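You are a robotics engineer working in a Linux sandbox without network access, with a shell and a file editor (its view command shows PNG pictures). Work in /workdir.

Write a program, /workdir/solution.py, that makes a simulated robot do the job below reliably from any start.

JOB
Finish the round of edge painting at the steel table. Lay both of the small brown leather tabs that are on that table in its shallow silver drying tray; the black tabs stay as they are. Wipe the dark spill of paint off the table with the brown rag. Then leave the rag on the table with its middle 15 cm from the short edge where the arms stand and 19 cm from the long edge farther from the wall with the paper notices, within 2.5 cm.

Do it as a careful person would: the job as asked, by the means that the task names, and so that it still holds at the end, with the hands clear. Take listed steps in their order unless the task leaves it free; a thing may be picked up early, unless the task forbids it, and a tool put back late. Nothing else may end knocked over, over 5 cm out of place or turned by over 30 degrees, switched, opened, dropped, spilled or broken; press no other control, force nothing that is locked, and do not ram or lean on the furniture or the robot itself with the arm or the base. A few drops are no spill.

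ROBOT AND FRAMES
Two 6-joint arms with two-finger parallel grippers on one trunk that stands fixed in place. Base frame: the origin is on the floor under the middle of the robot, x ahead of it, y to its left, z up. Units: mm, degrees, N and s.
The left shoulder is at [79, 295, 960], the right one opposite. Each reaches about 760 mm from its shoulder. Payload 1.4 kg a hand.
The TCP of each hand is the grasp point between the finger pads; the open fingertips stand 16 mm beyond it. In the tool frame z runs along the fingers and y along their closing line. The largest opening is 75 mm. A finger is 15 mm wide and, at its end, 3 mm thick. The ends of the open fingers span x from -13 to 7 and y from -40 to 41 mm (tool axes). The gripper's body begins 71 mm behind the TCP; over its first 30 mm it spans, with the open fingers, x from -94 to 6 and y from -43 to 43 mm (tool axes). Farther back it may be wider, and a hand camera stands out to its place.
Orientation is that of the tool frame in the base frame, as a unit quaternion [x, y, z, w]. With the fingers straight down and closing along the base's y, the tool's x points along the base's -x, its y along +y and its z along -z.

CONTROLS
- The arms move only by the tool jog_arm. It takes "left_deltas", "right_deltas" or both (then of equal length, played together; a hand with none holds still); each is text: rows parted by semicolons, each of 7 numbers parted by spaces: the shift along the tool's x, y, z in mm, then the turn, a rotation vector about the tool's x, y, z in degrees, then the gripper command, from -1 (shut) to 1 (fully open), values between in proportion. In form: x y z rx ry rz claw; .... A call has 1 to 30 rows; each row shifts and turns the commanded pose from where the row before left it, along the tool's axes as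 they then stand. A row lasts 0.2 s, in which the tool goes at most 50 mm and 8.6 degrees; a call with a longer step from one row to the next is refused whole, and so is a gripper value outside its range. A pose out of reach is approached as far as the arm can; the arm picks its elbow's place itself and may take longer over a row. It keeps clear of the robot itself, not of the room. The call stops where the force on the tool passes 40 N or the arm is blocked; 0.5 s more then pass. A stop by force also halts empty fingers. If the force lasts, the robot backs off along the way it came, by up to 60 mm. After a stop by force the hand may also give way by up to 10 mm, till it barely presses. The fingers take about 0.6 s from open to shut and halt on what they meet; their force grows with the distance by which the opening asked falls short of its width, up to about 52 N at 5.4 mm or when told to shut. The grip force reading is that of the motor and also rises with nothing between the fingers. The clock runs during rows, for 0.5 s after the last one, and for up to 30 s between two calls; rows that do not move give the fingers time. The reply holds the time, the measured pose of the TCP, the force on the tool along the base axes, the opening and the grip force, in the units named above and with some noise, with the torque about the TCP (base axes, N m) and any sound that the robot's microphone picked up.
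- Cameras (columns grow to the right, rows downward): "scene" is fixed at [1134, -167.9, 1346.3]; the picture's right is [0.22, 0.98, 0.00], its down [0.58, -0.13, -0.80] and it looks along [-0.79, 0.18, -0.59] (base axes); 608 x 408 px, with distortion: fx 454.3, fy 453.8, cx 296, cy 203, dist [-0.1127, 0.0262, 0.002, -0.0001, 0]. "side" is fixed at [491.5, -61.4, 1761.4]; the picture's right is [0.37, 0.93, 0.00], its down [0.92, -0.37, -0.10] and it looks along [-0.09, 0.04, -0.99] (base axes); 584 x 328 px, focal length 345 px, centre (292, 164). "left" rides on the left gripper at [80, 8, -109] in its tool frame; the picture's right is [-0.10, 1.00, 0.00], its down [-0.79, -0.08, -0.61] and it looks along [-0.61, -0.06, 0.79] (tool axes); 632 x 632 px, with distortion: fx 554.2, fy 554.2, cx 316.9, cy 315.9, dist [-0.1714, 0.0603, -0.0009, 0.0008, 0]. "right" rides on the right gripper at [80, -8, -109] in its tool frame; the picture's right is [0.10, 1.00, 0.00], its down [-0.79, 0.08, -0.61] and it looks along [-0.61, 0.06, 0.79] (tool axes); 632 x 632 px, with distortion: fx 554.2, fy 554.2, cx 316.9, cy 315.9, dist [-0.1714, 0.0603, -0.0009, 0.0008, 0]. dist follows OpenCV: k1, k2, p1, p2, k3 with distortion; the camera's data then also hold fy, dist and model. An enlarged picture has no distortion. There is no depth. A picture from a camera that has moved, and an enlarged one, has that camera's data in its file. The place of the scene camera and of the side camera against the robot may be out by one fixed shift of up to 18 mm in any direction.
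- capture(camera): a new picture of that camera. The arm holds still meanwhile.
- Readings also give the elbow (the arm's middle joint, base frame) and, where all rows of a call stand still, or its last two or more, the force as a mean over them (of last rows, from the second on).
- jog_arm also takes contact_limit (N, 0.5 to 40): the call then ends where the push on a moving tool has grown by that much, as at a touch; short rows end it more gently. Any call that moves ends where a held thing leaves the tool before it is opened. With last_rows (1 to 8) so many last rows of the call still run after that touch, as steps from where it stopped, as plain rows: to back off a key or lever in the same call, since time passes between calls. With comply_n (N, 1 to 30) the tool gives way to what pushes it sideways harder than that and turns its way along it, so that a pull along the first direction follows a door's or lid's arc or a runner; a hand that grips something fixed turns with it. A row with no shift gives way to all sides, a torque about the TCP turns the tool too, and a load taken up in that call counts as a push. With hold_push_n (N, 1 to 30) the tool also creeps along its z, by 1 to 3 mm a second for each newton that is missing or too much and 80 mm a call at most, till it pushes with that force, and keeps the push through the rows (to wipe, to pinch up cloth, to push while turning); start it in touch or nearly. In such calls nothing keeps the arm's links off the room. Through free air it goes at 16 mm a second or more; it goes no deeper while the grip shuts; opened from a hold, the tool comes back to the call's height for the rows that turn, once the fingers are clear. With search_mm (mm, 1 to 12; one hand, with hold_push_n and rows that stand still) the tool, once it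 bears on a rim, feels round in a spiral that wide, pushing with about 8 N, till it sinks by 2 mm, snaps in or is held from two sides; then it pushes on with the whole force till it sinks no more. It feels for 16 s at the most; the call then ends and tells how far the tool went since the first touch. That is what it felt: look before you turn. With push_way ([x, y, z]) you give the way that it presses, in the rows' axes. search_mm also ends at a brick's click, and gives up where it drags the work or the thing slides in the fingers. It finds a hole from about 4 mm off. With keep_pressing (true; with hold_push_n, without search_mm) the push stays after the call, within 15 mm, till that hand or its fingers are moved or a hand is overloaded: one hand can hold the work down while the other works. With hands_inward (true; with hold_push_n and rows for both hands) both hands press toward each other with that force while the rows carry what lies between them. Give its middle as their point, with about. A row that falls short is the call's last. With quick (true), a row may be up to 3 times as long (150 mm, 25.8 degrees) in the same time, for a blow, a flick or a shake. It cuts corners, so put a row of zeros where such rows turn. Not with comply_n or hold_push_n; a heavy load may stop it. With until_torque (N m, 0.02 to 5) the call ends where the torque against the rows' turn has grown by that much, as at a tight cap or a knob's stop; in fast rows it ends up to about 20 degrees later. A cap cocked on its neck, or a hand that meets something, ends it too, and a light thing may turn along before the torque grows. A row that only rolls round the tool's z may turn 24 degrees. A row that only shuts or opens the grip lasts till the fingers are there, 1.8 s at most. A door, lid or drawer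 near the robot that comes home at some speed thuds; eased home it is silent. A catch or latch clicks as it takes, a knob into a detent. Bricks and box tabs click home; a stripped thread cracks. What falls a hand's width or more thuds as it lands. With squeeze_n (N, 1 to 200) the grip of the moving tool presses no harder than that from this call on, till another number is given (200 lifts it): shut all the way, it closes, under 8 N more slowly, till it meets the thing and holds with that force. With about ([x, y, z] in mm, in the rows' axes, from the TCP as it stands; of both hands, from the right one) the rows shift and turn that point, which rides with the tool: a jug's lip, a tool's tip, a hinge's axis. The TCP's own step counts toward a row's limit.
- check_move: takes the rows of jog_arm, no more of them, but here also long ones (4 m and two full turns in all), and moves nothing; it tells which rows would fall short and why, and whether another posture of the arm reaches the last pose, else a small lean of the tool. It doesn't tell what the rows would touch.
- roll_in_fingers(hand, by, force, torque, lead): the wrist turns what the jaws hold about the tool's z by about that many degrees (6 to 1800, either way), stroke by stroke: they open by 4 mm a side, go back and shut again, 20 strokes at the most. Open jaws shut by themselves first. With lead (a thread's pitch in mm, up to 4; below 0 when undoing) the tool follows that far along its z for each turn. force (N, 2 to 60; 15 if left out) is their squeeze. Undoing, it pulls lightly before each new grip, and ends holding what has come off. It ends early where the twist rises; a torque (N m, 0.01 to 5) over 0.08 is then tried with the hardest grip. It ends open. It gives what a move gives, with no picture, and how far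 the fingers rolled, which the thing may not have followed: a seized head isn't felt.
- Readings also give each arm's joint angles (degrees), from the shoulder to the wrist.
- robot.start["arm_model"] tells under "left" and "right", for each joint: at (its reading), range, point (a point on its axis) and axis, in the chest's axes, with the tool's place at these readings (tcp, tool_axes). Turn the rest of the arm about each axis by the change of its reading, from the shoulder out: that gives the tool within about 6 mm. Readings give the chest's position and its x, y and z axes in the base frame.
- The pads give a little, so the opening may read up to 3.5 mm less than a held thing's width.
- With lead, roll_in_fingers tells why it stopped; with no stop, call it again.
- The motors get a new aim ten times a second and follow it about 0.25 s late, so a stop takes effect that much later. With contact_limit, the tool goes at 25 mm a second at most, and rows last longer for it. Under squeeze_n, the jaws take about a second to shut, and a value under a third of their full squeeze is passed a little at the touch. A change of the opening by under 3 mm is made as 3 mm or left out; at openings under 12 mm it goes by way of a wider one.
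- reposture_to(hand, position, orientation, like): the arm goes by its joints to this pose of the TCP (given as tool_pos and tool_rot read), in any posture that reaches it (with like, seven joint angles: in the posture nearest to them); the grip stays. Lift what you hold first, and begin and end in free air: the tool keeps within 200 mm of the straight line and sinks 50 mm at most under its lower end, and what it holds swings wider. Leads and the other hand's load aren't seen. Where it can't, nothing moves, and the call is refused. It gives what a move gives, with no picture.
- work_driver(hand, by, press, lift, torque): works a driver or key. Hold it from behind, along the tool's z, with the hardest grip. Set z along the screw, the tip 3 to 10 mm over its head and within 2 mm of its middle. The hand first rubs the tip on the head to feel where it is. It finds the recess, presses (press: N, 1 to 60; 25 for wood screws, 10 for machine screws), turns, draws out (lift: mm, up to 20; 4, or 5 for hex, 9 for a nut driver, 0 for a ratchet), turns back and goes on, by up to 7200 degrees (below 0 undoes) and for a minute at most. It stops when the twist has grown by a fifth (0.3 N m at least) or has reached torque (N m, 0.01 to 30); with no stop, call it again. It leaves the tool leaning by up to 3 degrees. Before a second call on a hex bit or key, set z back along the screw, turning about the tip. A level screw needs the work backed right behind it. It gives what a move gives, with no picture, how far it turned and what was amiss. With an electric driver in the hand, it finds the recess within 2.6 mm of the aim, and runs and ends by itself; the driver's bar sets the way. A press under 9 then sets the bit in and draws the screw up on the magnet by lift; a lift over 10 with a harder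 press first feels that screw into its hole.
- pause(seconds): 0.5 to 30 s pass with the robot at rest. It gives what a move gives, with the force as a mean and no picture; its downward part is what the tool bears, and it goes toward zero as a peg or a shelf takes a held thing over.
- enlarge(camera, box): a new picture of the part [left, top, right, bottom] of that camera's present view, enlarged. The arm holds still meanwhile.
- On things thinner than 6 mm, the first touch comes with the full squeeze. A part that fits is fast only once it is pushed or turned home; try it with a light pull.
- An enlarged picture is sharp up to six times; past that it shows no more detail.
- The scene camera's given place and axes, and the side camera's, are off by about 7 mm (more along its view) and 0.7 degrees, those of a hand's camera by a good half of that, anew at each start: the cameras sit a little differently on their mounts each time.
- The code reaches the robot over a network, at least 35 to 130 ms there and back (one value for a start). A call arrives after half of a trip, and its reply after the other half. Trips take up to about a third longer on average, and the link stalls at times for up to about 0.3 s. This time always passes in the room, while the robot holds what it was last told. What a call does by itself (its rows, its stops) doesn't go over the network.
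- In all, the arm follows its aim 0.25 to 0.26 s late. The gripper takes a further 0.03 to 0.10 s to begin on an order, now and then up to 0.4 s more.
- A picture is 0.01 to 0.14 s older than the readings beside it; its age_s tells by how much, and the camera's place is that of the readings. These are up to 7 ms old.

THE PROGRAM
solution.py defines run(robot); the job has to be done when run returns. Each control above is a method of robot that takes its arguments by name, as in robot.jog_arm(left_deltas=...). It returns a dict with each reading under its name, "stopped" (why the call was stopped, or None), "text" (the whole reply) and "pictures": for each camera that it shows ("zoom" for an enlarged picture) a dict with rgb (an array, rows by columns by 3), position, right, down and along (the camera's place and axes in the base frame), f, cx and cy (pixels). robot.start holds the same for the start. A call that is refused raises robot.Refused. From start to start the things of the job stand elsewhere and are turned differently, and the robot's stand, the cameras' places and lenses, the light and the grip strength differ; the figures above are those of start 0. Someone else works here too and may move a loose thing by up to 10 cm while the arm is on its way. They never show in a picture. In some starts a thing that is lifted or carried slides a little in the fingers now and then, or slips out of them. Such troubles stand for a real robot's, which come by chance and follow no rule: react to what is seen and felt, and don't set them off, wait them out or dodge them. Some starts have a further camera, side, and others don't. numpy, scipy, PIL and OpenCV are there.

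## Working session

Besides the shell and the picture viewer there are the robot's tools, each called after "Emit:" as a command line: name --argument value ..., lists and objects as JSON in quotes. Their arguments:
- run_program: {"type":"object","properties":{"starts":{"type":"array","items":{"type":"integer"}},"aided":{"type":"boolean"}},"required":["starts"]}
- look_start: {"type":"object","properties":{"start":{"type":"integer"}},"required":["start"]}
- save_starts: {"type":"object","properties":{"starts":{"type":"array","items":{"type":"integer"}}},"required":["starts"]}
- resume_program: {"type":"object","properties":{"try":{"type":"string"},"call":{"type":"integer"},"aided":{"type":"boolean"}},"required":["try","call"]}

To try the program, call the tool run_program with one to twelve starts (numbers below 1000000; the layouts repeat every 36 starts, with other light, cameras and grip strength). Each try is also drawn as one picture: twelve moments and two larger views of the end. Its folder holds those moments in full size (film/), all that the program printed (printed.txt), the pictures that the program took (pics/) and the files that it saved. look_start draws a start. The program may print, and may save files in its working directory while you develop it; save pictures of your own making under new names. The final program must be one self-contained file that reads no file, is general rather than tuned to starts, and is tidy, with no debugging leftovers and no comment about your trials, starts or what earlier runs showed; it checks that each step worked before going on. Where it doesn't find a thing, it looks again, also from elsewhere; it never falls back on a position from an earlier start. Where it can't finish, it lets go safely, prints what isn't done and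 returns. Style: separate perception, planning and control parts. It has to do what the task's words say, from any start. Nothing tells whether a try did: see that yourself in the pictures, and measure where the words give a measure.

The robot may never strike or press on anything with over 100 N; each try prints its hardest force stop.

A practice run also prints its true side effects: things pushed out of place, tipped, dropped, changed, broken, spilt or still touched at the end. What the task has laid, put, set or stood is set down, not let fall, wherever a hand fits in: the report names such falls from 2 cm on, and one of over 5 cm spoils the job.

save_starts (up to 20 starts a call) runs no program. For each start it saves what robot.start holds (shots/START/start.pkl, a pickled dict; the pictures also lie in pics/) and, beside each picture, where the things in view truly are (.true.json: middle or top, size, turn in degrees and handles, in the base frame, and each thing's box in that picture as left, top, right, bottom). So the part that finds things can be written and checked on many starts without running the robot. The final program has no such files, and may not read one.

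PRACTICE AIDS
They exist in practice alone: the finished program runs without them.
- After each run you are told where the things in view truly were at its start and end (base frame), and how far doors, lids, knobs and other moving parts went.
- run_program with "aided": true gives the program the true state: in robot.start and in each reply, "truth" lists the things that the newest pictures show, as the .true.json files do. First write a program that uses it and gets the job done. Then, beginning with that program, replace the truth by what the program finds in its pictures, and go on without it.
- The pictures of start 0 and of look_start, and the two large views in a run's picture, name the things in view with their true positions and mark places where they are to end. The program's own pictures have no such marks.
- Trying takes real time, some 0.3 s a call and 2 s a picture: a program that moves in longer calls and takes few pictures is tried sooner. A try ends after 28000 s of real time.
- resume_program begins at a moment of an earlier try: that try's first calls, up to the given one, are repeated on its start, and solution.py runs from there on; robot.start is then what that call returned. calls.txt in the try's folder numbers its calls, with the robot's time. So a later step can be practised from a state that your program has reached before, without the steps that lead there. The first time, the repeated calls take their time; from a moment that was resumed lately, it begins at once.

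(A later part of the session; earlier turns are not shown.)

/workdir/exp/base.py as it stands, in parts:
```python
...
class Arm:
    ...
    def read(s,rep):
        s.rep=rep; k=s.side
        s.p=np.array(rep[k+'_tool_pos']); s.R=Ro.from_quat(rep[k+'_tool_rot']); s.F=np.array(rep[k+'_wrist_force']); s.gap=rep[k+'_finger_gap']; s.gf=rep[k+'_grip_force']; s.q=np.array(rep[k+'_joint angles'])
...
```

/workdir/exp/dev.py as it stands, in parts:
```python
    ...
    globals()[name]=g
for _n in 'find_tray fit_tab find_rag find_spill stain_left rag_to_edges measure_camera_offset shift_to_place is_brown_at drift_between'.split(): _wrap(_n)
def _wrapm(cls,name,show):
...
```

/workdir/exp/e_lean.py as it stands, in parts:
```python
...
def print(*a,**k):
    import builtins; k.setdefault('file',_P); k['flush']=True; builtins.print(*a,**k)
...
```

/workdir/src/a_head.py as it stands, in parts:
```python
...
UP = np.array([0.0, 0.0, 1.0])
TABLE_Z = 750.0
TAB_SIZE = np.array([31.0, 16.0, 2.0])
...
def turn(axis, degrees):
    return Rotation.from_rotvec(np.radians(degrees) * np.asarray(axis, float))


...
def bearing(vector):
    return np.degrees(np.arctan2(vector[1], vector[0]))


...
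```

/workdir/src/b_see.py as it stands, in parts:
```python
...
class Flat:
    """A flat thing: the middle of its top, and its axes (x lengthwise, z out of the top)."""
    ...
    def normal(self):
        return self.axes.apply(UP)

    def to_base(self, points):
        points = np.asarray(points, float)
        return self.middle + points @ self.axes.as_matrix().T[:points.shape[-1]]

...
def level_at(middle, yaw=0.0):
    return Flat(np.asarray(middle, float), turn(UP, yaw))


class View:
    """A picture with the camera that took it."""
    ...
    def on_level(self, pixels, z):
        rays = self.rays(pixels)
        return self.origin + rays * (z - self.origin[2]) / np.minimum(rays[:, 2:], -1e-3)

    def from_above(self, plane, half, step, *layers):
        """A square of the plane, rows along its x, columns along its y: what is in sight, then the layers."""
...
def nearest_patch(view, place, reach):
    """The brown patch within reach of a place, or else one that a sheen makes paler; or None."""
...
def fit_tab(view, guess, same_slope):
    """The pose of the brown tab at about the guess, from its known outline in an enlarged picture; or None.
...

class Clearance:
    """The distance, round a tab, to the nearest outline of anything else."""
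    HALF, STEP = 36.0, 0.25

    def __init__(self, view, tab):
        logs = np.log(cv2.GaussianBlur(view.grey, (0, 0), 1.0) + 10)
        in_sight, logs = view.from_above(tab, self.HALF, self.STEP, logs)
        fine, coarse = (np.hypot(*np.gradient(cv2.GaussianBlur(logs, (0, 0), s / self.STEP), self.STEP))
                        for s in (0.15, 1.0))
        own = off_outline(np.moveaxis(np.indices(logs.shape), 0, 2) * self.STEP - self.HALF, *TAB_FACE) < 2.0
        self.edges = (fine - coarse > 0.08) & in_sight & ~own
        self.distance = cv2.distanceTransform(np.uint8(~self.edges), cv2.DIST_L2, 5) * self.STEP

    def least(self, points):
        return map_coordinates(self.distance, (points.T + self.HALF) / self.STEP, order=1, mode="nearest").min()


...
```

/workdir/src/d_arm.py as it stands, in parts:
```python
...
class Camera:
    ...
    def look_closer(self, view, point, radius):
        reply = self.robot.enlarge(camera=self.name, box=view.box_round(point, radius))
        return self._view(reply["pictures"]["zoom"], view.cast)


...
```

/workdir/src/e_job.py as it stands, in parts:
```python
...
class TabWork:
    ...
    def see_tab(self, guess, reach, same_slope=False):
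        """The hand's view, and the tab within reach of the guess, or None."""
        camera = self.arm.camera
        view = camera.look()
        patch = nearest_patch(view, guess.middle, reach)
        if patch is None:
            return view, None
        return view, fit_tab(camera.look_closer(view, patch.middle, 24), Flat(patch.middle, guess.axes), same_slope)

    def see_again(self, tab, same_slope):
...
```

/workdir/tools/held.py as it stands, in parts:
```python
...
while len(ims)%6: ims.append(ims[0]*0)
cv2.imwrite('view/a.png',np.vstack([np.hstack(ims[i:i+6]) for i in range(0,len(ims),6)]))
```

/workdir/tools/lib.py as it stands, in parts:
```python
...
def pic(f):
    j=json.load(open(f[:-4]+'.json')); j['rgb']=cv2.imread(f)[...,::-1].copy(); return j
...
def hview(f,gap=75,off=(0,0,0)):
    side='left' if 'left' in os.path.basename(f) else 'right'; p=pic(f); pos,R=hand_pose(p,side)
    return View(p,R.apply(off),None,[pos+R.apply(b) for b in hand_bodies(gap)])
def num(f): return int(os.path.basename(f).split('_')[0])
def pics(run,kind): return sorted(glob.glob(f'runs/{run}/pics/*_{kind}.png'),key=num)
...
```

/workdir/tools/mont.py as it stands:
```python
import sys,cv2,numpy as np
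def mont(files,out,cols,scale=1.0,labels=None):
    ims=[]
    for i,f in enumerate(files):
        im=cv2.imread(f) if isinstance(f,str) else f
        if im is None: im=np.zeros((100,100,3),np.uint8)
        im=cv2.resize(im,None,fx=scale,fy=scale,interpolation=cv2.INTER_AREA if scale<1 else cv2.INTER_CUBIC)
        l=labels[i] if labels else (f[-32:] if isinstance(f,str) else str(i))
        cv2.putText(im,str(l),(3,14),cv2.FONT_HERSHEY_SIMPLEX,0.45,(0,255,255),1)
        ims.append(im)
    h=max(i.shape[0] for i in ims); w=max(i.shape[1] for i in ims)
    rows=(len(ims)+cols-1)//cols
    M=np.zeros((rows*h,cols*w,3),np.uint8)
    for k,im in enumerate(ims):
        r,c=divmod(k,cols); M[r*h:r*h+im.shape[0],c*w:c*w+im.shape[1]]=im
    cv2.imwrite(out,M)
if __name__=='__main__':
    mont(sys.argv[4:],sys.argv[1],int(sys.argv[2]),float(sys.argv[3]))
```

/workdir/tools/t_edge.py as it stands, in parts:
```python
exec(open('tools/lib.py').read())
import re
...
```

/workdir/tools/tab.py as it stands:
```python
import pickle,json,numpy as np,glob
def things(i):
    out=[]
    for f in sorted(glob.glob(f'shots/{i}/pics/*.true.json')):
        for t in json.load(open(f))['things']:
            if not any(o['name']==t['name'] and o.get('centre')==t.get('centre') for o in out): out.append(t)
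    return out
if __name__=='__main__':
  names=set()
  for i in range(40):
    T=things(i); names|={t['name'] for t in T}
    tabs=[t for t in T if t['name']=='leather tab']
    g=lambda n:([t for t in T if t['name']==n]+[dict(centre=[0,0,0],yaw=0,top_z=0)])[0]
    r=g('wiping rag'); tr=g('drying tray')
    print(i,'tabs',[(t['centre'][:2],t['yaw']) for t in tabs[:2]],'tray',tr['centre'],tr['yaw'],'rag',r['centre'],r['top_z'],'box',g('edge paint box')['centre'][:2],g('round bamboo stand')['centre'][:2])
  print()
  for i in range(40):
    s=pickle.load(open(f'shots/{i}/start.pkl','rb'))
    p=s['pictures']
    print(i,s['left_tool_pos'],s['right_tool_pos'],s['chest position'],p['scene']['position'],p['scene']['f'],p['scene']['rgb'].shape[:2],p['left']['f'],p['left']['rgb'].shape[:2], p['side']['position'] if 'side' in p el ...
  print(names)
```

```bash
cd /workdir; grep -v drift_between runs/051_start1021/trace.txt | sed -n 12,30p | cut -c1-170; ls runs/051_start1021/pics | grep png | sed -n 25,80p | tr '\n' ' '; python3 - <<'EOF'
exec(open('tools/lib.py').read())
R='051_start1021'
fs=[f for f in sorted(glob.glob(f'runs/{R}/pics/*.png'),key=num) if 165<num(f)<225 and 'zoom' in f]
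rs=[f for f in pics(R,'right') if 190<num(f)<225][1::2]
ims=[]
for f in fs+rs[1:5]:
    im=cv2.resize(cv2.imread(f),(320,320),interpolation=cv2.INTER_AREA); cv2.putText(im,os.path.basename(f),(3,14),0,0.5,(0,255,255),1); ims.append(im)
while len(ims)%4: ims.append(ims[0]*0)
cv2.imwrite('view/a.png',np.vstack([np.hstack(ims[i:i+4]) for i in range(0,len(ims),4)]))
EOF
```

```text
[ 31   24.2] fit_tab -> Flat([372.5 -59.6 754. ] yaw 88 tilt [ 0.1 -0. ])
[ 34   27.3] travel True right tip [ 470.2 -297.2  927.7] lag [-0.5  0.3  2.6] gap 75.0 lean 6
[ 37   28.5] find_tray -> Flat([ 546.9 -299.7  766. ] yaw -3 tilt [0. 0.])
[ 37   28.5] tabs_in_tray [] box (array([ 357.7, -237.1,  750. ]), 16388)
[ 39   31.5] travel True right tip [341.5 -82.1 938.3] lag [-0.4  1.1  2.4] gap 75.0 lean 0
[ 40   31.5] find_tray -> Flat([ 572.9 -299.7  766. ] yaw 0 tilt [0. 0.])
[ 41   31.5] find_tray -> Flat([ 554.9 -305.7  766. ] yaw 0 tilt [0. 0.])
[ 43   34.3] travel True right tip [ 332.5 -241.7  960.1] lag [ 2.2  1.3 -1.9] gap 75.0 lean 0
[ 46   35.5] survey (array([ 333.6, -222.3,  750. ]), 9718)
[ 47   35.5] choose_pinch Pinch(yaw 0 spot [0. 0.] gap 22.0 m 2.8 lean 0)
[ 52   40.0] fit_tab -> Flat([370.6 -57.8 754. ] yaw 89 tilt [ 0.2 -0.9])
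[ 53   42.4] set_gap None right tip [373.4 -59.2 803.3] lag [0.7 0.3 4.3] gap 21.8 lean 0
[ 60   50.6] sink_to False right tip [370.4 -57.7 763.7] lag [2.5 1.6 4.9] gap 21.8 lean 0
[ 64   51.7] fit_tab -> Flat([370.1 -58.4 753.6] yaw 89 tilt [ 0.2 -0.9])
[ 64   51.7] is_over True [ 0.8 -0.1 10.1] Pinch(yaw 0 spot [0. 0.] gap 22.0 m 3.0 lean 0)
[ 78   65.5] sink_to True right tip [369.5 -59.5 750.4] lag [-4.9 -4.  12.6] gap 21.6 lean 1
[ 78   65.5] reach_round tip [369.5 -59.5 750.4] lag [-4.9 -4.  12.6] gap 21.6 lean 1
[ 79   68.5] set_gap None right tip [374.5 -57.4 750.3] lag [-0.1 -1.9 12.5] gap 1.8 lean 1
[ 80   70.3] set_gap None right tip [374.5 -57.4 750.3] lag [-0.1 -1.9 12.5] gap 1.8 lean 1
054_right.png 056_right.png 057_zoom.png 068_right.png 070_right.png 071_zoom.png 092_right.png 095_right.png 098_scene.png 099_side.png 136_right.png 138_right.png 141_right.png 143_right.png 147_right.png 150_right.png 154_right.png 156_right.png 159_right.png 162_right.png 165_right.png 167_right.png 168_zoom.png 171_right.png 174_right.png 177_right.png 179_right.png 180_zoom.png 191_right.png 193_right.png 194_zoom.png 218_right.png 220_right.png 223_right.png 225_right.png 228_right.png 230_right.png 231_zoom.png 235_right.png 237_right.png 238_zoom.png 241_right.png 243_right.png 244_zoom.png 247_right.png 250_right.png 253_right.png 255_right.png 258_right.png 260_right.png 264_right.png 266_right.png 272_right.png 274_right.png 278_right.png 280_right.png 
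```

View /workdir/view/a.png

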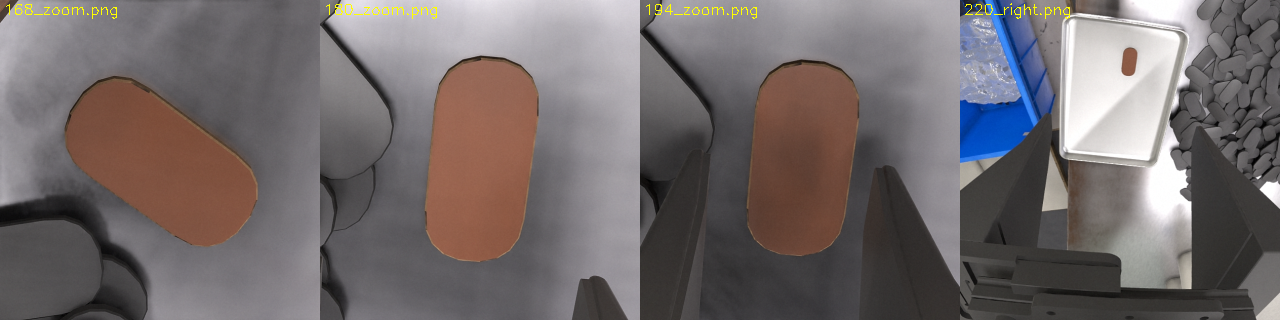

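```bash
cd /workdir; python3 - <<'EOF'
exec(open('tools/lib.py').read())
R='051_start1021'
fs=[f'runs/{R}/pics/{n}.png' for n in '225_right 230_right 237_right 243_right 193_right 231_zoom 238_zoom 244_zoom'.split()]
ims=[]
for f in fs:
    im=cv2.resize(cv2.imread(f),(400,400),interpolation=cv2.INTER_AREA); cv2.putText(im,os.path.basename(f),(3,14),0,0.5,(0,255,255),1); ims.append(im)
while len(ims)%4: ims.append(ims[0]*0)
cv2.imwrite('view/a.png',np.vstack([np.hstack(ims[i:i+4]) for i in range(0,len(ims),4)]))
EOF
```

```text
(no output)
```

View /workdir/view/a.png

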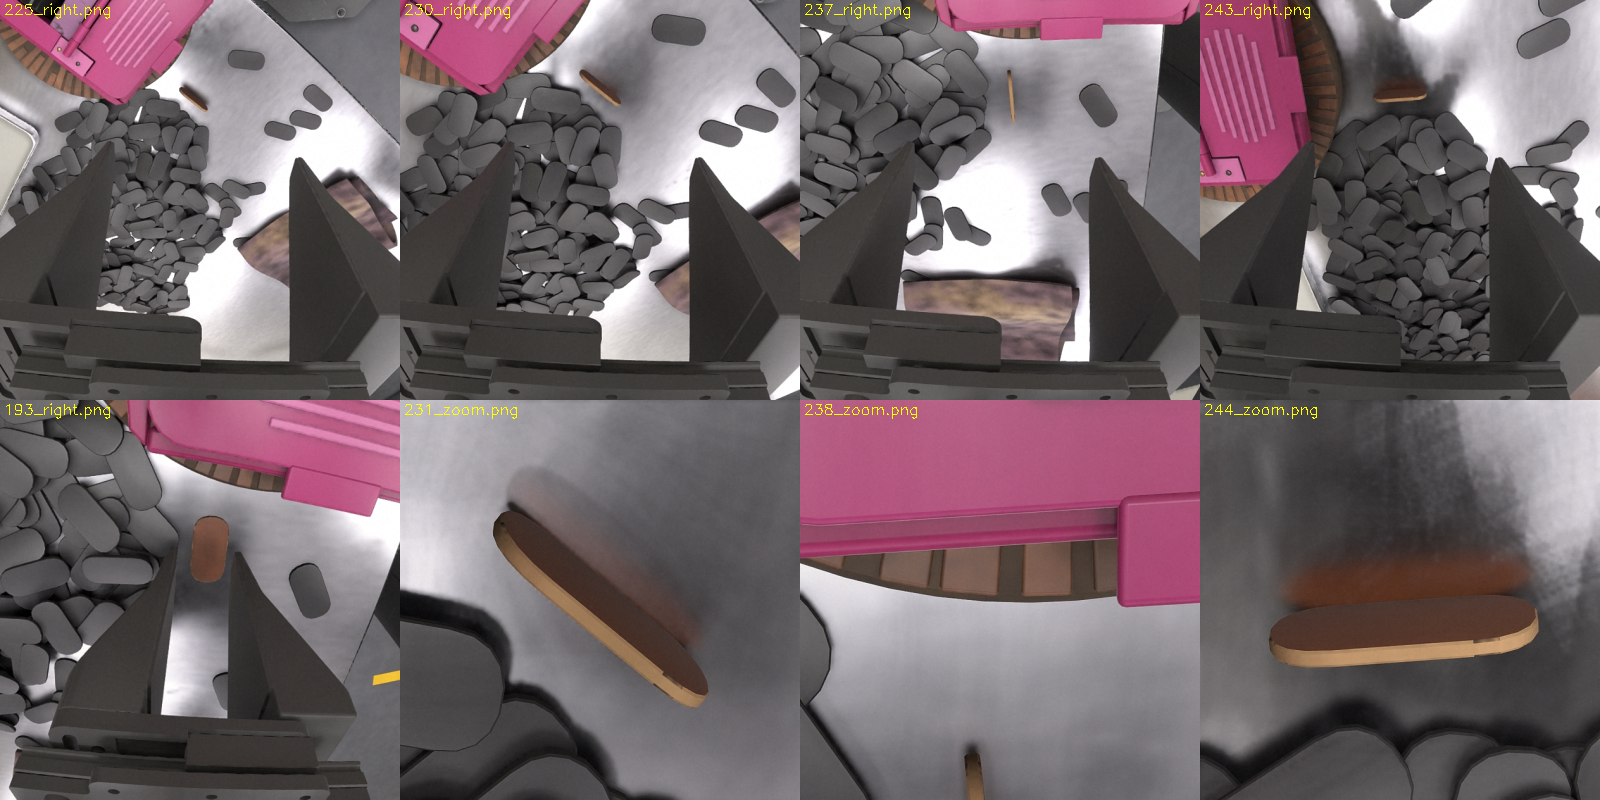

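```bash
cd /workdir; cat > tools/grips.py <<'EOF'
import glob,re,sys,numpy as np
np.set_printoptions(precision=1,suppress=True,linewidth=200)
def vec(s): return np.array([float(x) for x in s.split()])
rows=[]
for f in sorted(glob.glob('runs/*/trace.txt')):
    k=int(f.split('/')[1][:3])
    if k<int(sys.argv[1]): continue
    L=[l for l in open(f) if 'drift' not in l]
    for i,l in enumerate(L):
        if 'reach_round tip' in l:
            m=re.search(r'tip \[(.*?)\] lag \[(.*?)\] gap (\S+) lean (\S+)',l); m2=re.search(r'tip \[(.*?)\] lag \[(.*?)\] gap (\S+)',L[i+1])
            j=max(j for j in range(i) if 'is_over True' in L[j]); p=re.search(r'is_over True \[(.*?)\] Pinch\(yaw (\d+).*gap (\S+) m (\S+) lean (\S+)\)',L[j])
            ft=re.search(r'Flat\(\[(.*?)\] yaw (\S+) tilt \[(.*?)\]',L[j-1]); pre=re.search(r'tip \[(.*?)\] lag \[(.*?)\]',L[j-2])
            if not m2 or not ft or not pre: continue
            w=16 if int(p[2])%180==0 else 31
            yaw=np.radians(float(ft[2])+int(p[2])); al=np.array([np.cos(yaw),np.sin(yaw),0]); ac=np.array([-np.sin(yaw),np.cos(yaw),0])
            lag=vec(m[2]); jump=vec(m2[1])-vec(m[1]); tab=vec(ft[1]); d=vec(m[1])-tab; lag0=vec(pre[2])
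            g=float(m2[3]); ok=abs(g-w+.8)<=1.6
            rows.append(ok)
            print(f"{'  ' if ok else '**'} {f.split('/')[1]:14s} w{w} lean{p[5]:>3s} gap {g:5.1f} | at touch: along {d@al:5.1f} across {d@ac:5.1f} z {d[2]:5.1f} | lag al {lag@al:5.1f} ac {lag@ac:5.1f} z {lag[2]:5.1f} (before {lag0@al:4.1f} {lag0@ac:4.1f} {lag0[2]:4.1f})| jump al {jump@al:5.1f} ac {jump@ac:5.1f} z {jump[2]:4.1f} tilt {np.linalg.norm(vec(ft[3])):.0f}")
print(len(rows),sum(rows))
EOF
python3 tools/grips.py 27 > /tmp/g.txt; tail -1 /tmp/g.txt; grep '^\*\*' /tmp/g.txt; echo; grep -v '^\*\*' /tmp/g.txt | tail -50
```

```text
197 178
** 029_start10    w16 lean 30 gap  17.6 | at touch: along   2.7 across  -0.9 z  -0.5 | lag al   0.1 ac  -5.7 z   9.4 (before -1.7 -0.2  1.9)| jump al   0.6 ac   1.8 z  0.0 tilt 2
** 029_start5     w16 lean 18 gap   1.9 | at touch: along   4.2 across   1.0 z  -1.4 | lag al  10.3 ac   0.3 z   4.6 (before  1.8 -2.6 -3.2)| jump al   0.3 ac  -1.3 z  0.2 tilt 1
** 029_start7     w16 lean  0 gap   1.8 | at touch: along  -1.6 across  -0.5 z  -2.5 | lag al   0.9 ac   0.1 z   9.2 (before  0.3  0.8  1.9)| jump al   0.4 ac  -2.0 z  0.0 tilt 7
** 030_start10    w16 lean  0 gap   1.8 | at touch: along   2.4 across  -0.1 z  -2.6 | lag al  13.9 ac  -3.6 z  14.0 (before  4.0 -1.4  7.3)| jump al  -1.7 ac   4.2 z  0.1 tilt 0
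** 030_start5     w16 lean  0 gap   1.9 | at touch: along   1.1 across  -1.6 z  -2.4 | lag al   9.6 ac  -8.8 z  17.4 (before  1.2 -2.4  9.3)| jump al  -1.8 ac   6.9 z -1.1 tilt 1
** 031_start19    w16 lean  6 gap   1.7 | at touch: along   1.9 across  -0.7 z  -2.5 | lag al   1.6 ac  -3.2 z   8.8 (before -1.6 -2.4  2.1)| jump al  -1.1 ac   3.5 z -0.4 tilt 1
** 031_start21    w16 lean -6 gap   1.7 | at touch: along  -1.4 across   0.0 z  -3.5 | lag al   2.4 ac  -0.2 z  11.3 (before  4.0  0.1  4.6)| jump al   0.7 ac  -2.0 z  0.1 tilt 1
** 032_start12    w16 lean  0 gap   1.7 | at touch: along  -0.1 across   0.4 z  -2.5 | lag al   1.6 ac   2.5 z  11.3 (before  1.1 -0.2  4.7)| jump al  -0.7 ac  -1.7 z -0.2 tilt 0
** 032_start14    w31 lean  0 gap  21.3 | at touch: along  -0.7 across   3.4 z  -1.0 | lag al  -7.0 ac  16.7 z  12.6 (before -0.4  2.6  4.9)| jump al   0.5 ac   0.6 z -0.4 tilt 4
** 032_start9     w16 lean-12 gap   0.9 | at touch: along  -2.7 across  -1.3 z  -1.6 | lag al   3.5 ac  -5.5 z  11.2 (before  1.5 -1.4  4.7)| jump al  -0.8 ac   1.3 z  0.0 tilt 0
** 036_start31    w16 lean  0 gap   1.8 | at touch: along  -0.4 across   0.4 z  -3.0 | lag al  -2.7 ac   3.6 z  14.6 (before  1.0 -3.3  7.5)| jump al   1.4 ac  -3.6 z  0.0 tilt 0
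** 049_start1012  w16 lean  0 gap   1.8 | at touch: along  -1.4 across   1.6 z  -3.3 | lag al  -9.0 ac   6.3 z  13.7 (before  1.3 -3.1  6.1)| jump al   2.6 ac  -6.3 z -0.3 tilt 0
** 049_start1013  w16 lean -6 gap   1.9 | at touch: along  -2.2 across  -0.1 z  -4.0 | lag al  -6.2 ac   1.2 z  12.0 (before  2.1 -2.5  5.7)| jump al   1.9 ac  -3.3 z  0.1 tilt 0
** 049_start1020  w16 lean  0 gap   0.0 | at touch: along   0.2 across   0.1 z  -3.1 | lag al   1.6 ac   0.1 z  13.3 (before  2.6  0.1  5.6)| jump al  -0.7 ac  -1.4 z  1.9 tilt 1
** 049_start1021  w16 lean -6 gap  13.3 | at touch: along  -0.3 across  -2.6 z  -2.1 | lag al   7.4 ac -11.0 z  11.8 (before  1.6 -3.0  4.4)| jump al  -0.1 ac   3.8 z -0.1 tilt 1
** 051_start1013  w16 lean -6 gap   1.9 | at touch: along  -2.5 across   0.0 z  -3.5 | lag al  -5.3 ac   2.4 z   8.6 (before  0.9 -0.4  1.6)| jump al   1.8 ac  -3.2 z  0.4 tilt 0
** 051_start1021  w16 lean  0 gap   1.8 | at touch: along  -1.1 across   0.6 z  -3.2 | lag al  -4.1 ac   4.8 z  12.6 (before  1.6 -2.5  4.9)| jump al   2.2 ac  -5.0 z -0.1 tilt 1
** 051_start1021  w16 lean -6 gap  11.4 | at touch: along  -2.5 across   0.6 z  -2.2 | lag al  -4.2 ac   3.4 z  11.7 (before  0.1 -1.6  4.1)| jump al   0.6 ac  -3.4 z -0.4 tilt 1
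** 051_start2032  w16 lean  0 gap   1.8 | at touch: along   0.6 across  -0.9 z  -2.9 | lag al   7.1 ac  -5.7 z  15.3 (before  2.3 -1.9  7.1)| jump al  -1.6 ac   4.7 z -0.5 tilt 1

   036_start32    w16 lean  0 gap  15.2 | at touch: along   0.5 across  -0.2 z  -3.0 | lag al   2.0 ac  -3.2 z  11.1 (before  0.2 -2.1  3.8)| jump al  -0.6 ac   2.0 z -0.2 tilt 1
   036_start32    w16 lean-12 gap  14.7 | at touch: along  -3.7 across   0.9 z  -1.4 | lag al  -1.9 ac   1.4 z   9.7 (before  0.2 -0.6  3.0)| jump al   0.2 ac  -0.0 z -0.2 tilt 0
   036_start32    w16 lean -6 gap  15.2 | at touch: along   0.2 across  -0.2 z  -1.3 | lag al  -0.2 ac   4.9 z  10.9 (before  1.6  0.8  4.2)| jump al   2.4 ac  -6.1 z -1.2 tilt 19
   036_start33    w16 lean  0 gap  15.2 | at touch: along   1.3 across  -1.6 z  -1.6 | lag al   7.0 ac  -9.1 z  14.6 (before  1.7 -2.4  6.7)| jump al  -1.4 ac   2.5 z -0.4 tilt 1
   036_start33    w31 lean -6 gap  30.8 | at touch: along  -0.3 across   0.7 z  -2.3 | lag al   3.7 ac   4.6 z  11.7 (before  3.0  3.1  4.6)| jump al  -0.4 ac  -0.5 z -0.1 tilt 1
   036_start34    w16 lean  0 gap  15.1 | at touch: along  -0.4 across   0.1 z  -2.8 | lag al   0.3 ac  -1.7 z  10.4 (before -1.0 -0.9  3.0)| jump al  -0.0 ac   0.7 z -0.1 tilt 1
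   036_start34    w16 lean -6 gap  15.1 | at touch: along  -0.8 across  -0.1 z  -2.4 | lag al   3.6 ac  -3.4 z   8.7 (before -1.0 -0.4  2.0)| jump al  -0.6 ac   1.6 z -0.4 tilt 0
   049_start1012  w31 lean  0 gap  30.8 | at touch: along  -0.9 across  -0.2 z  -3.9 | lag al  -1.6 ac  -1.3 z   9.9 (before  3.1  1.5  3.0)| jump al   0.3 ac   0.1 z  0.0 tilt 0
   049_start1013  w16 lean  0 gap  15.1 | at touch: along   0.3 across  -0.1 z  -3.7 | lag al   0.0 ac  -1.0 z   9.2 (before -1.2 -0.6  2.4)| jump al   0.5 ac  -0.8 z  0.2 tilt 0
   049_start1014  w16 lean -6 gap  15.1 | at touch: along  -0.4 across  -1.0 z  -2.2 | lag al   4.2 ac  -6.0 z  11.5 (before -0.5 -0.5  4.1)| jump al  -1.2 ac   1.7 z -0.3 tilt 1
   049_start1014  w16 lean 18 gap  15.0 | at touch: along   3.3 across  -0.5 z  -1.1 | lag al   1.5 ac  -4.2 z   8.7 (before -1.4 -1.1  2.2)| jump al  -0.2 ac   2.2 z  0.1 tilt 1
   049_start1015  w16 lean  6 gap  14.8 | at touch: along   0.8 across  -0.3 z  -3.0 | lag al  -1.8 ac  -0.4 z  11.1 (before  0.4  1.9  3.8)| jump al   0.6 ac   0.6 z  0.0 tilt 1
   049_start1015  w16 lean  6 gap  15.2 | at touch: along   0.4 across   0.5 z  -2.8 | lag al  -2.5 ac   3.0 z  14.3 (before  0.6 -0.9  6.6)| jump al   0.3 ac   0.5 z  0.0 tilt 0
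   049_start1016  w16 lean  0 gap  15.1 | at touch: along   0.1 across   0.1 z  -3.2 | lag al  -0.1 ac  -0.1 z  13.2 (before  1.9 -2.9  5.8)| jump al   0.2 ac  -1.1 z -0.1 tilt 0
   049_start1016  w16 lean -6 gap  14.8 | at touch: along   0.9 across  -1.5 z  -3.2 | lag al  12.1 ac  -4.9 z  11.4 (before  2.3 -0.8  4.3)| jump al  -0.6 ac   0.7 z -0.1 tilt 1
   049_start1017  w16 lean-12 gap  15.0 | at touch: along  -1.9 across  -1.3 z  -2.3 | lag al   4.2 ac  -8.0 z  13.5 (before  2.0 -2.8  6.8)| jump al  -1.3 ac   1.8 z -0.2 tilt 0
   049_start1017  w16 lean  6 gap  15.0 | at touch: along   1.4 across  -0.2 z  -2.6 | lag al   0.1 ac  -2.5 z  11.2 (before -0.3 -0.6  3.4)| jump al  -0.3 ac   1.2 z -0.1 tilt 1
   049_start1018  w16 lean  0 gap  15.2 | at touch: along   1.9 across  -0.7 z  -3.1 | lag al   8.7 ac  -2.6 z  13.0 (before  0.4 -0.1  5.0)| jump al  -0.4 ac   2.9 z -0.3 tilt 1
   049_start1018  w31 lean 18 gap  30.8 | at touch: along   3.0 across   0.3 z  -1.2 | lag al  -0.7 ac   0.3 z  10.9 (before  0.8 -0.8  4.1)| jump al   4.0 ac  -2.4 z  0.3 tilt 0
   049_start1019  w16 lean 12 gap  15.0 | at touch: along   2.5 across   0.5 z  -1.7 | lag al  -1.0 ac   3.1 z  10.9 (before  0.4 -1.2  4.0)| jump al   0.8 ac  -1.8 z  0.3 tilt 0
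   049_start1019  w16 lean -6 gap  15.0 | at touch: along  -0.8 across  -0.8 z  -2.9 | lag al   5.5 ac  -4.5 z  10.4 (before  2.5 -0.3  3.7)| jump al  -0.4 ac   1.0 z -0.2 tilt 0
   049_start1020  w16 lean  0 gap  14.9 | at touch: along   0.5 across   1.1 z  -2.8 | lag al   2.3 ac   6.7 z  13.2 (before -1.6 -1.0  6.5)| jump al  -2.9 ac  -8.0 z -0.2 tilt 1
   049_start1020  w16 lean -6 gap  14.9 | at touch: along  -0.8 across  -1.0 z  -3.1 | lag al   5.2 ac  -5.0 z  13.0 (before  3.4 -1.2  5.9)| jump al  -0.4 ac   1.2 z -0.1 tilt 1
   049_start1021  w16 lean  0 gap  15.1 | at touch: along  -0.2 across  -0.3 z  -3.0 | lag al   1.2 ac  -2.9 z  12.1 (before  1.0 -3.6  5.2)| jump al  -0.2 ac   0.5 z  0.1 tilt 1
   049_start1021  w16 lean -6 gap  15.2 | at touch: along  -1.0 across  -1.2 z  -2.5 | lag al   4.6 ac  -6.0 z  10.9 (before  2.4 -2.4  4.1)| jump al  -1.3 ac   2.9 z  0.1 tilt 0
   049_start1022  w16 lean  0 gap  15.1 | at touch: along  -0.7 across   0.5 z  -3.1 | lag al  -2.5 ac  -0.5 z  11.6 (before  2.6 -0.7  3.6)| jump al   1.1 ac  -0.1 z  0.0 tilt 0
   049_start1022  w31 lean-12 gap  30.9 | at touch: along  -2.3 across   0.2 z  -1.9 | lag al   4.0 ac   0.6 z  10.9 (before  0.1 -0.8  3.3)| jump al  -0.1 ac   1.1 z  0.0 tilt 2
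   049_start1023  w16 lean  0 gap  15.2 | at touch: along  -0.1 across  -0.7 z  -3.5 | lag al   1.0 ac  -0.5 z  10.9 (before  1.4 -1.7  3.6)| jump al   1.0 ac  -1.5 z  0.1 tilt 1
   049_start1023  w16 lean  0 gap  14.8 | at touch: along  -0.2 across   0.4 z  -3.7 | lag al  -0.3 ac   3.6 z  10.5 (before -1.2 -2.1  3.4)| jump al  -0.3 ac  -3.1 z -0.1 tilt 0
   051_start1013  w16 lean  0 gap  15.1 | at touch: along   0.2 across  -0.3 z  -3.9 | lag al   0.1 ac   0.5 z  12.2 (before  2.7 -1.3  5.3)| jump al   0.1 ac  -1.2 z  0.4 tilt 0
   051_start2032  w16 lean -6 gap  15.1 | at touch: along  -2.2 across   0.7 z  -2.4 | lag al  -3.0 ac   3.1 z  12.4 (before  1.4 -3.0  5.3)| jump al   0.3 ac  -2.0 z -0.4 tilt 0
   051_start2033  w16 lean  0 gap  15.1 | at touch: along   0.0 across   0.0 z  -4.0 | lag al   1.4 ac  -0.6 z  11.9 (before -0.4 -0.0  4.5)| jump al   0.2 ac   0.7 z  0.2 tilt 0
   051_start2033  w16 lean -6 gap  15.1 | at touch: along  -0.6 across  -0.8 z  -3.7 | lag al   5.7 ac  -1.8 z  10.7 (before  2.3  2.6  3.4)| jump al  -0.0 ac   0.6 z -0.1 tilt 1
   051_start2034  w16 lean  0 gap  15.0 | at touch: along   0.6 across  -0.3 z  -2.9 | lag al   4.6 ac  -3.9 z  13.8 (before  2.5 -2.6  6.5)| jump al  -0.3 ac   2.3 z  0.0 tilt 1
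   051_start2034  w16 lean  0 gap  15.0 | at touch: along   1.4 across   0.5 z  -2.7 | lag al   8.2 ac   3.8 z  12.0 (before  3.4  1.1  5.6)| jump al  -0.7 ac  -1.1 z -0.1 tilt 1
   051_start2035  w31 lean -6 gap  31.0 | at touch: along  -1.1 across  -0.0 z  -3.0 | lag al  -1.3 ac  -0.4 z   9.9 (before  0.4 -0.3  2.6)| jump al   0.8 ac   1.2 z  0.1 tilt 0
   051_start2035  w16 lean  6 gap  15.0 | at touch: along   0.3 across   0.5 z  -3.0 | lag al  -1.6 ac   2.0 z   8.3 (before -1.3 -0.3  1.5)| jump al   0.7 ac  -1.0 z  0.1 tilt 2
   051_start2036  w16 lean  0 gap  15.2 | at touch: along  -0.5 across   1.1 z  -3.6 | lag al  -0.9 ac   3.0 z  10.0 (before  1.2 -1.0  3.2)| jump al   0.7 ac  -2.5 z  0.2 tilt 0
   051_start2036  w31 lean-12 gap  30.7 | at touch: along  -1.9 across   0.4 z  -1.9 | lag al   3.0 ac   3.7 z  11.4 (before  1.9  0.9  3.8)| jump al  -0.1 ac  -0.5 z  0.2 tilt 1
   051_start2037  w16 lean  0 gap  15.0 | at touch: along   0.2 across  -0.3 z  -2.4 | lag al  -1.7 ac  -0.4 z  13.9 (before  0.9 -2.7  6.6)| jump al  -0.0 ac   0.3 z -0.1 tilt 0
   051_start2037  w16 lean -6 gap  15.0 | at touch: along  -1.6 across   0.2 z  -2.0 | lag al  -0.4 ac   3.0 z  12.3 (before  2.3 -0.9  4.5)| jump al   0.4 ac  -2.4 z -0.3 tilt 1
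   051_start2038  w16 lean  0 gap  15.0 | at touch: along   0.5 across  -0.6 z  -2.3 | lag al   2.1 ac  -2.2 z  10.9 (before  0.5  1.2  3.7)| jump al  -0.8 ac   1.4 z -0.3 tilt 1
   051_start2038  w31 lean-12 gap  30.9 | at touch: along  -1.9 across   0.9 z  -1.1 | lag al   4.3 ac   4.0 z  12.6 (before  2.4  0.9  5.5)| jump al  -0.2 ac   0.2 z  0.0 tilt 1
   051_start2039  w16 lean 12 gap  14.9 | at touch: along   2.2 across   0.9 z  -1.6 | lag al  -1.5 ac   1.4 z   8.6 (before  0.5 -1.8  1.6)| jump al   2.2 ac  -1.5 z -0.1 tilt 0
   051_start2039  w16 lean -6 gap  14.9 | at touch: along  -0.3 across  -1.6 z  -1.9 | lag al   7.2 ac  -8.7 z  14.3 (before  3.0 -1.6  7.0)| jump al  -1.3 ac   2.3 z -0.2 tilt 0
   051_start2040  w16 lean  0 gap  15.2 | at touch: along   0.2 across  -0.6 z  -3.5 | lag al   1.0 ac  -2.4 z  14.2 (before  0.8 -3.1  6.5)| jump al  -0.6 ac   1.4 z -0.2 tilt 1
   051_start2040  w31 lean -6 gap  30.9 | at touch: along  -0.0 across   0.8 z  -2.5 | lag al  11.4 ac   2.7 z  12.9 (before  4.2 -2.2  6.2)| jump al  -0.2 ac  -0.9 z  0.0 tilt 1
   051_start2041  w16 lean  0 gap  15.1 | at touch: along   0.5 across  -0.6 z  -3.2 | lag al   2.2 ac  -4.3 z  10.1 (before  0.9 -2.4  3.3)| jump al  -0.4 ac   0.9 z  0.2 tilt 0
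   051_start2041  w16 lean -6 gap  15.3 | at touch: along  -1.0 across  -0.5 z  -2.2 | lag al   4.8 ac  -5.7 z  12.5 (before  2.9 -2.8  5.2)| jump al   0.1 ac  -1.1 z -0.1 tilt 1
197 178
```

```bash
cd /workdir; python3 - <<'EOF'
exec(open('tools/lib.py').read())
R='051_start1021'
ims=[]
for n,m in (('231','230'),('244','243'),('238','237'),('194','193')):
    big=hview(f'runs/{R}/pics/{m}_right.png'); v=View(pic(f'runs/{R}/pics/{n}_zoom.png'),0,big.cast)
    a=np.uint8(np.clip(v.red*400,0,255)); b=np.uint8(np.clip(v.yellow*400,0,255))
    rim=np.uint8((v.red>0.12)&(v.yellow>1.05*v.red))*255
    ims.append(np.vstack([cv2.resize(x,(300,300)) for x in(a,b,rim)]))
    k=rim>0
    if k.any(): print(n,np.percentile(v.red[k],[10,50,90]),np.percentile(v.yellow[k],[10,50,90]),np.percentile(v.grey[k],[10,50,90]),v.size)
cv2.imwrite('view/a.png',np.hstack(ims))
EOF
```

```text
231 [0.21 0.22 0.24] [0.28 0.32 0.33] [ 79.   118.67 127.33] [632 632]
244 [0.2  0.21 0.23] [0.27 0.3  0.32] [102.   147.67 159.  ] [632 632]
238 [0.13 0.14 0.24] [0.14 0.16 0.32] [54.67 66.33 81.67] [632 632]
194 [0.17 0.22 0.25] [0.19 0.27 0.32] [32.   82.   95.67] [632 632]
```

View /workdir/view/a.png

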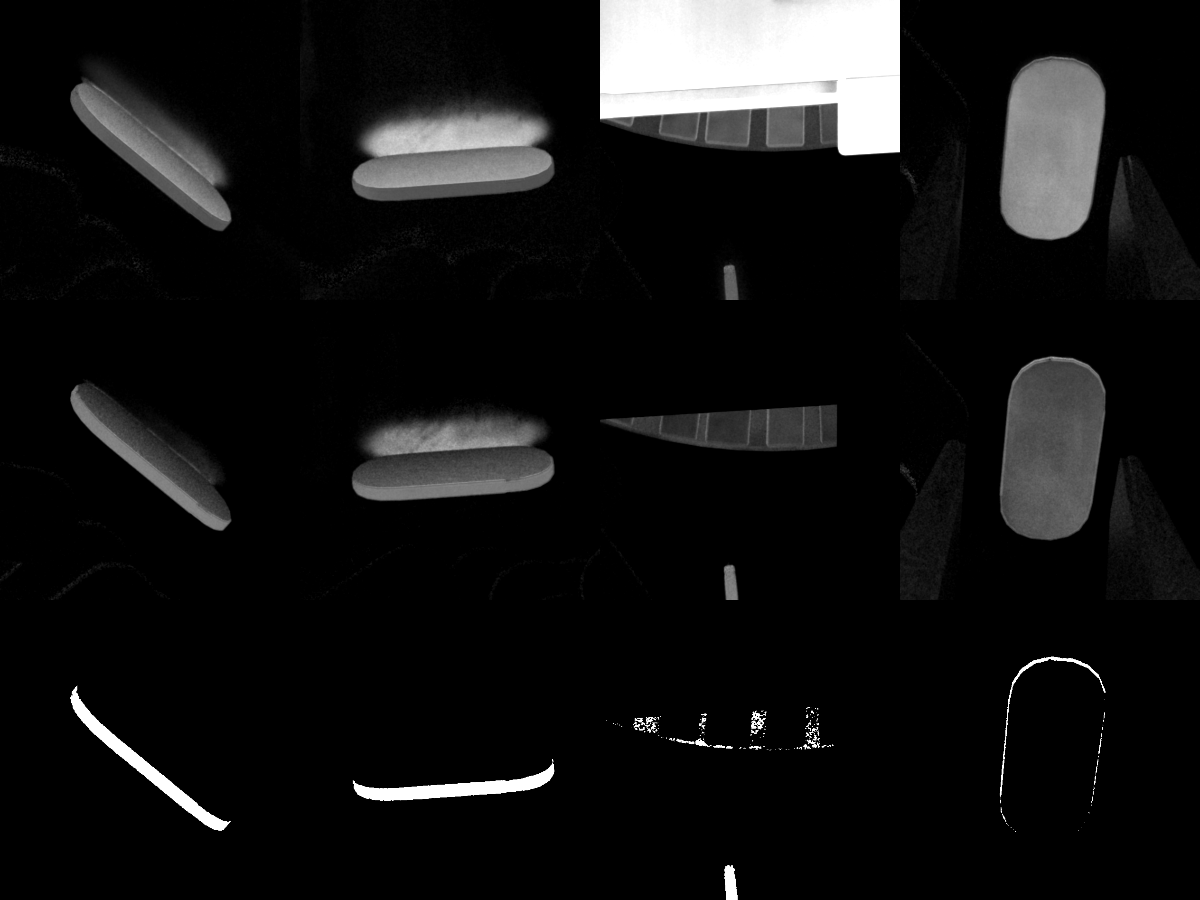

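```bash
cd /workdir; python3 - <<'EOF'
def sub(f,a,b):
    s=open(f).read(); assert s.count(a)==1,(f,a); open(f,'w').write(s.replace(a,b))
sub('src/b_see.py','''class Clearance:''','''def fit_standing_tab(view, guess):
    """A brown tab that stands on its long edge, from its tan rim in an enlarged picture; or None.

    It is given as if it lay flat at half its height, so that a pinch by the sides takes it by its faces.
    """
    step, half = 0.2, 30.0
    plane = level_at([guess.middle[0], guess.middle[1], TABLE_Z + TAB_SIZE[1] / 2], bearing(guess.axes.apply([1, 0, 0])))
    in_sight, red, yellow = view.from_above(plane, half, step, view.red, view.yellow)
    rim = np.uint8(in_sight & (red > 0.12) & (yellow > np.maximum(1.05 * red, 0.18)))
    rim = cv2.morphologyEx(rim, cv2.MORPH_OPEN, cv2.getStructuringElement(cv2.MORPH_ELLIPSE, (7, 7)))
    for contour in cv2.findContours(rim, cv2.RETR_EXTERNAL, cv2.CHAIN_APPROX_NONE)[0]:
        middle, sides, angle = cv2.minAreaRect(np.float32(contour[..., ::-1] * step - half))
        if 24 < max(sides) < 42 and min(sides) < 6:
            yaw = (angle + 90 * (sides[1] > sides[0]) + 90) % 180 - 90
            return Flat(plane.to_base(middle), plane.axes * turn(UP, yaw))
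    return None


class Clearance:''')
sub('src/b_see.py','''    plane = level_at([guess.middle[0], guess.middle[1], TABLE_Z + TAB_SIZE[1] / 2], bearing(guess.axes.apply([1, 0, 0])))
''','''    plane = level_at([*guess.middle[:2], TABLE_Z + TAB_SIZE[1] / 2], bearing(guess.axes.apply([1, 0, 0])))
''')
sub('src/e_job.py','''        patch = nearest_patch(view, guess.middle, reach)
        if patch is None:
            return view, None
        return view, fit_tab(camera.look_closer(view, patch.middle, 24), Flat(patch.middle, guess.axes), same_slope)
''','''        guess = Flat((nearest_patch(view, guess.middle, reach) or guess).middle, guess.axes)
        enlarged = camera.look_closer(view, guess.middle, 24)
        return view, fit_tab(enlarged, guess, same_slope) or fit_standing_tab(enlarged, guess)
''')
sub('exp/dev.py','find_tray fit_tab','find_tray fit_tab fit_standing_tab')
EOF
cat > tools/t_stand.py <<'EOF'
exec(open('tools/lib.py').read())
from multiprocessing import Pool
def one(f):
    run=f.split('/')[1]; prev=[g for g in pics(run,'right') if num(g)<num(f)]
    if not prev: return None
    big=hview(prev[-1]); v=View(pic(f),0,big.cast)
    g=level_at(v.on_level([v.size/2],752)[0],0)
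    t=fit_standing_tab(v,g)
    return None if t is None else (f,t.middle,round(bearing(t.axes.apply([1,0,0]))))
if __name__=='__main__':
    cv2.setNumThreads(1)
    fs=sorted(glob.glob('runs/0[2-9]*/pics/*_zoom.png')); print(len(fs))
    for r in Pool(8).map(one,fs):
        if r: print(r)
EOF
time python3 tools/t_stand.py
```

```text
2037
('runs/023_start7/pics/319_zoom.png', array([ 302.41, -119.48,  758.  ]), 83)
('runs/027_start10/pics/124_zoom.png', array([451.25,  39.44, 758.  ]), -15)
('runs/027_start7/pics/228_zoom.png', array([465.24, -82.71, 758.  ]), 14)
('runs/027_start7/pics/240_zoom.png', array([465.23, -91.06, 758.  ]), 13)
('runs/027_start7/pics/245_zoom.png', array([465.71, -82.69, 758.  ]), 13)
('runs/027_start7/pics/266_zoom.png', array([465.84, -82.53, 758.  ]), 14)
('runs/027_start7/pics/366_zoom.png', array([465.39, -90.55, 758.  ]), 14)
('runs/027_start7/pics/370_zoom.png', array([465.53, -82.64, 758.  ]), 14)
('runs/027_start7/pics/473_zoom.png', array([465.6 , -82.64, 758.  ]), 14)
('runs/027_start7/pics/519_zoom.png', array([465.51, -81.56, 758.  ]), 14)
('runs/027_start7/pics/568_zoom.png', array([465.77, -81.58, 758.  ]), 14)
('runs/027_start7/pics/584_zoom.png', array([465.34, -90.53, 758.  ]), 13)
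('runs/027_start7/pics/588_zoom.png', array([465.41, -82.65, 758.  ]), 14)
('runs/027_start7/pics/624_zoom.png', array([466.02, -81.76, 758.  ]), 14)
('runs/027_start7/pics/668_zoom.png', array([466.22, -81.54, 758.  ]), 14)
('runs/029_start5/pics/331_zoom.png', array([459.32, 338.1 , 758.  ]), -77)
('runs/029_start5/pics/515_zoom.png', array([462.72, 328.9 , 758.  ]), -27)
('runs/029_start7/pics/562_zoom.png', array([462.63, 380.02, 758.  ]), -11)
('runs/029_start7/pics/570_zoom.png', array([463.72, 379.94, 758.  ]), -8)
('runs/029_start7/pics/930_zoom.png', array([463.51, 378.97, 758.  ]), 7)
('runs/029_start7/pics/938_zoom.png', array([464.05, 378.63, 758.  ]), 9)
('runs/030_start14/pics/1041_zoom.png', array([ 590.39, -244.45,  758.  ]), -82)
('runs/030_start14/pics/1051_zoom.png', array([ 590.42, -242.69,  758.  ]), -81)
('runs/030_start14/pics/1061_zoom.png', array([ 590.64, -240.53,  758.  ]), -81)
('runs/030_start14/pics/1069_zoom.png', array([ 590.35, -239.54,  758.  ]), -81)
('runs/030_start14/pics/1179_zoom.png', array([ 596.85, -242.16,  758.  ]), -82)
('runs/030_start14/pics/1189_zoom.png', array([ 597.09, -240.11,  758.  ]), -81)
('runs/030_start14/pics/1197_zoom.png', array([ 597.15, -238.69,  758.  ]), -80)
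('runs/030_start14/pics/1202_zoom.png', array([ 596.72, -237.51,  758.  ]), -81)
('runs/030_start14/pics/1317_zoom.png', array([ 597.47, -240.13,  758.  ]), -82)
('runs/030_start14/pics/1330_zoom.png', array([ 598.91, -237.72,  758.  ]), -82)
('runs/030_start14/pics/1333_zoom.png', array([ 599.11, -237.63,  758.  ]), -81)
('runs/030_start14/pics/1452_zoom.png', array([ 593.86, -237.77,  758.  ]), -84)
('runs/030_start14/pics/1470_zoom.png', array([ 593.94, -237.28,  758.  ]), -80)
('runs/030_start14/pics/1584_zoom.png', array([ 597.99, -237.08,  758.  ]), -83)
('runs/030_start14/pics/1594_zoom.png', array([ 598.03, -236.11,  758.  ]), -77)
('runs/030_start14/pics/1605_zoom.png', array([ 598.39, -233.36,  758.  ]), -76)
('runs/030_start14/pics/1693_zoom.png', array([ 606.17, -233.35,  758.  ]), -82)
('runs/030_start14/pics/1712_zoom.png', array([ 606.29, -232.57,  758.  ]), -82)
('runs/030_start14/pics/1722_zoom.png', array([ 606.34, -230.82,  758.  ]), -79)
('runs/030_start14/pics/1728_zoom.png', array([ 606.77, -228.77,  758.  ]), -80)
('runs/030_start14/pics/1733_zoom.png', array([ 606.66, -229.37,  758.  ]), -78)
('runs/030_start14/pics/1740_zoom.png', array([ 606.3 , -227.81,  758.  ]), -78)
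('runs/030_start14/pics/496_zoom.png', array([ 572.4 , -251.36,  758.  ]), -81)
('runs/030_start14/pics/503_zoom.png', array([ 572.57, -249.61,  758.  ]), -82)
('runs/030_start14/pics/508_zoom.png', array([ 572.43, -248.56,  758.  ]), -82)
('runs/030_start14/pics/511_zoom.png', array([ 572.27, -248.33,  758.  ]), -81)
('runs/030_start14/pics/622_zoom.png', array([ 574.88, -249.77,  758.  ]), -81)
('runs/030_start14/pics/634_zoom.png', array([ 576.28, -246.99,  758.  ]), -81)
('runs/030_start14/pics/641_zoom.png', array([ 575.81, -245.23,  758.  ]), -80)
('runs/030_start14/pics/648_zoom.png', array([ 575.95, -244.36,  758.  ]), -81)
('runs/030_start14/pics/765_zoom.png', array([ 580.74, -247.31,  758.  ]), -82)
('runs/030_start14/pics/780_zoom.png', array([ 580.83, -246.11,  758.  ]), -79)
('runs/030_start14/pics/786_zoom.png', array([ 580.8, -244. ,  758. ]), -80)
('runs/030_start14/pics/789_zoom.png', array([ 581.19, -243.32,  758.  ]), -81)
('runs/030_start14/pics/906_zoom.png', array([ 586.41, -246.97,  758.  ]), -81)
('runs/030_start14/pics/916_zoom.png', array([ 586.42, -244.17,  758.  ]), -81)
('runs/030_start14/pics/922_zoom.png', array([ 586.34, -242.55,  758.  ]), -80)
('runs/030_start14/pics/928_zoom.png', array([ 586.44, -241.62,  758.  ]), -81)
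('runs/031_start6/pics/236_zoom.png', array([461.45,  41.68, 758.  ]), -90)
('runs/032_start12/pics/106_zoom.png', array([ 506.29, -137.77,  758.  ]), -13)
('runs/032_start12/pics/142_zoom.png', array([ 507.35, -139.6 ,  758.  ]), -13)
('runs/032_start12/pics/179_zoom.png', array([ 506.7 , -138.57,  758.  ]), -13)
('runs/032_start12/pics/216_zoom.png', array([ 506.78, -138.59,  758.  ]), -13)
('runs/032_start12/pics/252_zoom.png', array([ 506.9 , -139.38,  758.  ]), -13)
('runs/032_start12/pics/289_zoom.png', array([ 506.27, -138.15,  758.  ]), -13)
('runs/032_start12/pics/314_zoom.png', array([ 506.26, -138.59,  758.  ]), -13)
('runs/032_start12/pics/351_zoom.png', array([ 507.34, -139.67,  758.  ]), -13)
('runs/032_start12/pics/387_zoom.png', array([ 507.18, -139.27,  758.  ]), -13)
('runs/032_start12/pics/423_zoom.png', array([ 506.28, -137.97,  758.  ]), -13)
('runs/032_start12/pics/460_zoom.png', array([ 506.64, -138.17,  758.  ]), -13)
('runs/032_start12/pics/496_zoom.png', array([ 507.23, -140.2 ,  758.  ]), -13)
('runs/032_start12/pics/532_zoom.png', array([ 506.42, -137.82,  758.  ]), -13)
('runs/035_start12/pics/136_zoom.png', array([ 506.24, -138.1 ,  758.  ]), -13)
('runs/035_start12/pics/208_zoom.png', array([ 507.84, -166.48,  758.  ]), 18)
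('runs/035_start12/pics/217_zoom.png', array([ 509.28, -166.73,  758.  ]), 23)
('runs/037_start397/pics/155_zoom.png', array([364.01, -78.9 , 758.  ]), -59)
('runs/049_start1018/pics/163_zoom.png', array([455.51,  38.39, 758.  ]), -15)
('runs/049_start1018/pics/176_zoom.png', array([454.35,  38.6 , 758.  ]), -15)
('runs/051_start1021/pics/231_zoom.png', array([ 344.02, -129.55,  758.  ]), 86)
('runs/051_start1021/pics/244_zoom.png', array([ 346.12, -127.05,  758.  ]), 87)
('runs/051_start1021/pics/372_zoom.png', array([ 343.59, -129.12,  758.  ]), 86)
('runs/051_start1021/pics/385_zoom.png', array([ 346.1 , -127.09,  758.  ]), 87)
('runs/051_start1021/pics/511_zoom.png', array([ 343.74, -129.11,  758.  ]), 86)
('runs/051_start1021/pics/523_zoom.png', array([ 346.01, -127.3 ,  758.  ]), 87)
real	1m49.943s
user	3m16.684s
sys	0m19.486s
```

```bash
cd /workdir; python3 - <<'EOF'
exec(open('tools/lib.py').read())
fs='023_start7/319 027_start10/124 027_start7/228 029_start5/331 029_start5/515 029_start7/562 030_start14/1041 031_start6/236 032_start12/106 035_start12/208 037_start397/155 049_start1018/163'.split()
ims=[]
for k in fs:
    run,n=k.split('/'); f=f'runs/{run}/pics/{n}_zoom.png'
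    prev=[g for g in pics(run,'right') if num(g)<num(f)]
    big=hview(prev[-1]); v=View(pic(f),0,big.cast)
    g=level_at(v.on_level([v.size/2],752)[0],0); t=fit_standing_tab(v,g)
    p=nearest_patch(big,g.middle,20); ft=None if p is None else fit_tab(v,p,False)
    im=cv2.resize(cv2.imread(f),(260,260),interpolation=cv2.INTER_AREA); cv2.putText(im,k+(' nofit' if ft is None else f' {np.degrees(np.arccos(ft.normal[2])):.0f}'),(3,14),0,0.5,(0,255,255),1); ims.append(im)
cv2.imwrite('view/a.png',np.vstack([np.hstack(ims[i:i+6]) for i in range(0,len(ims),6)]))
EOF
```

```text
(no output)
```

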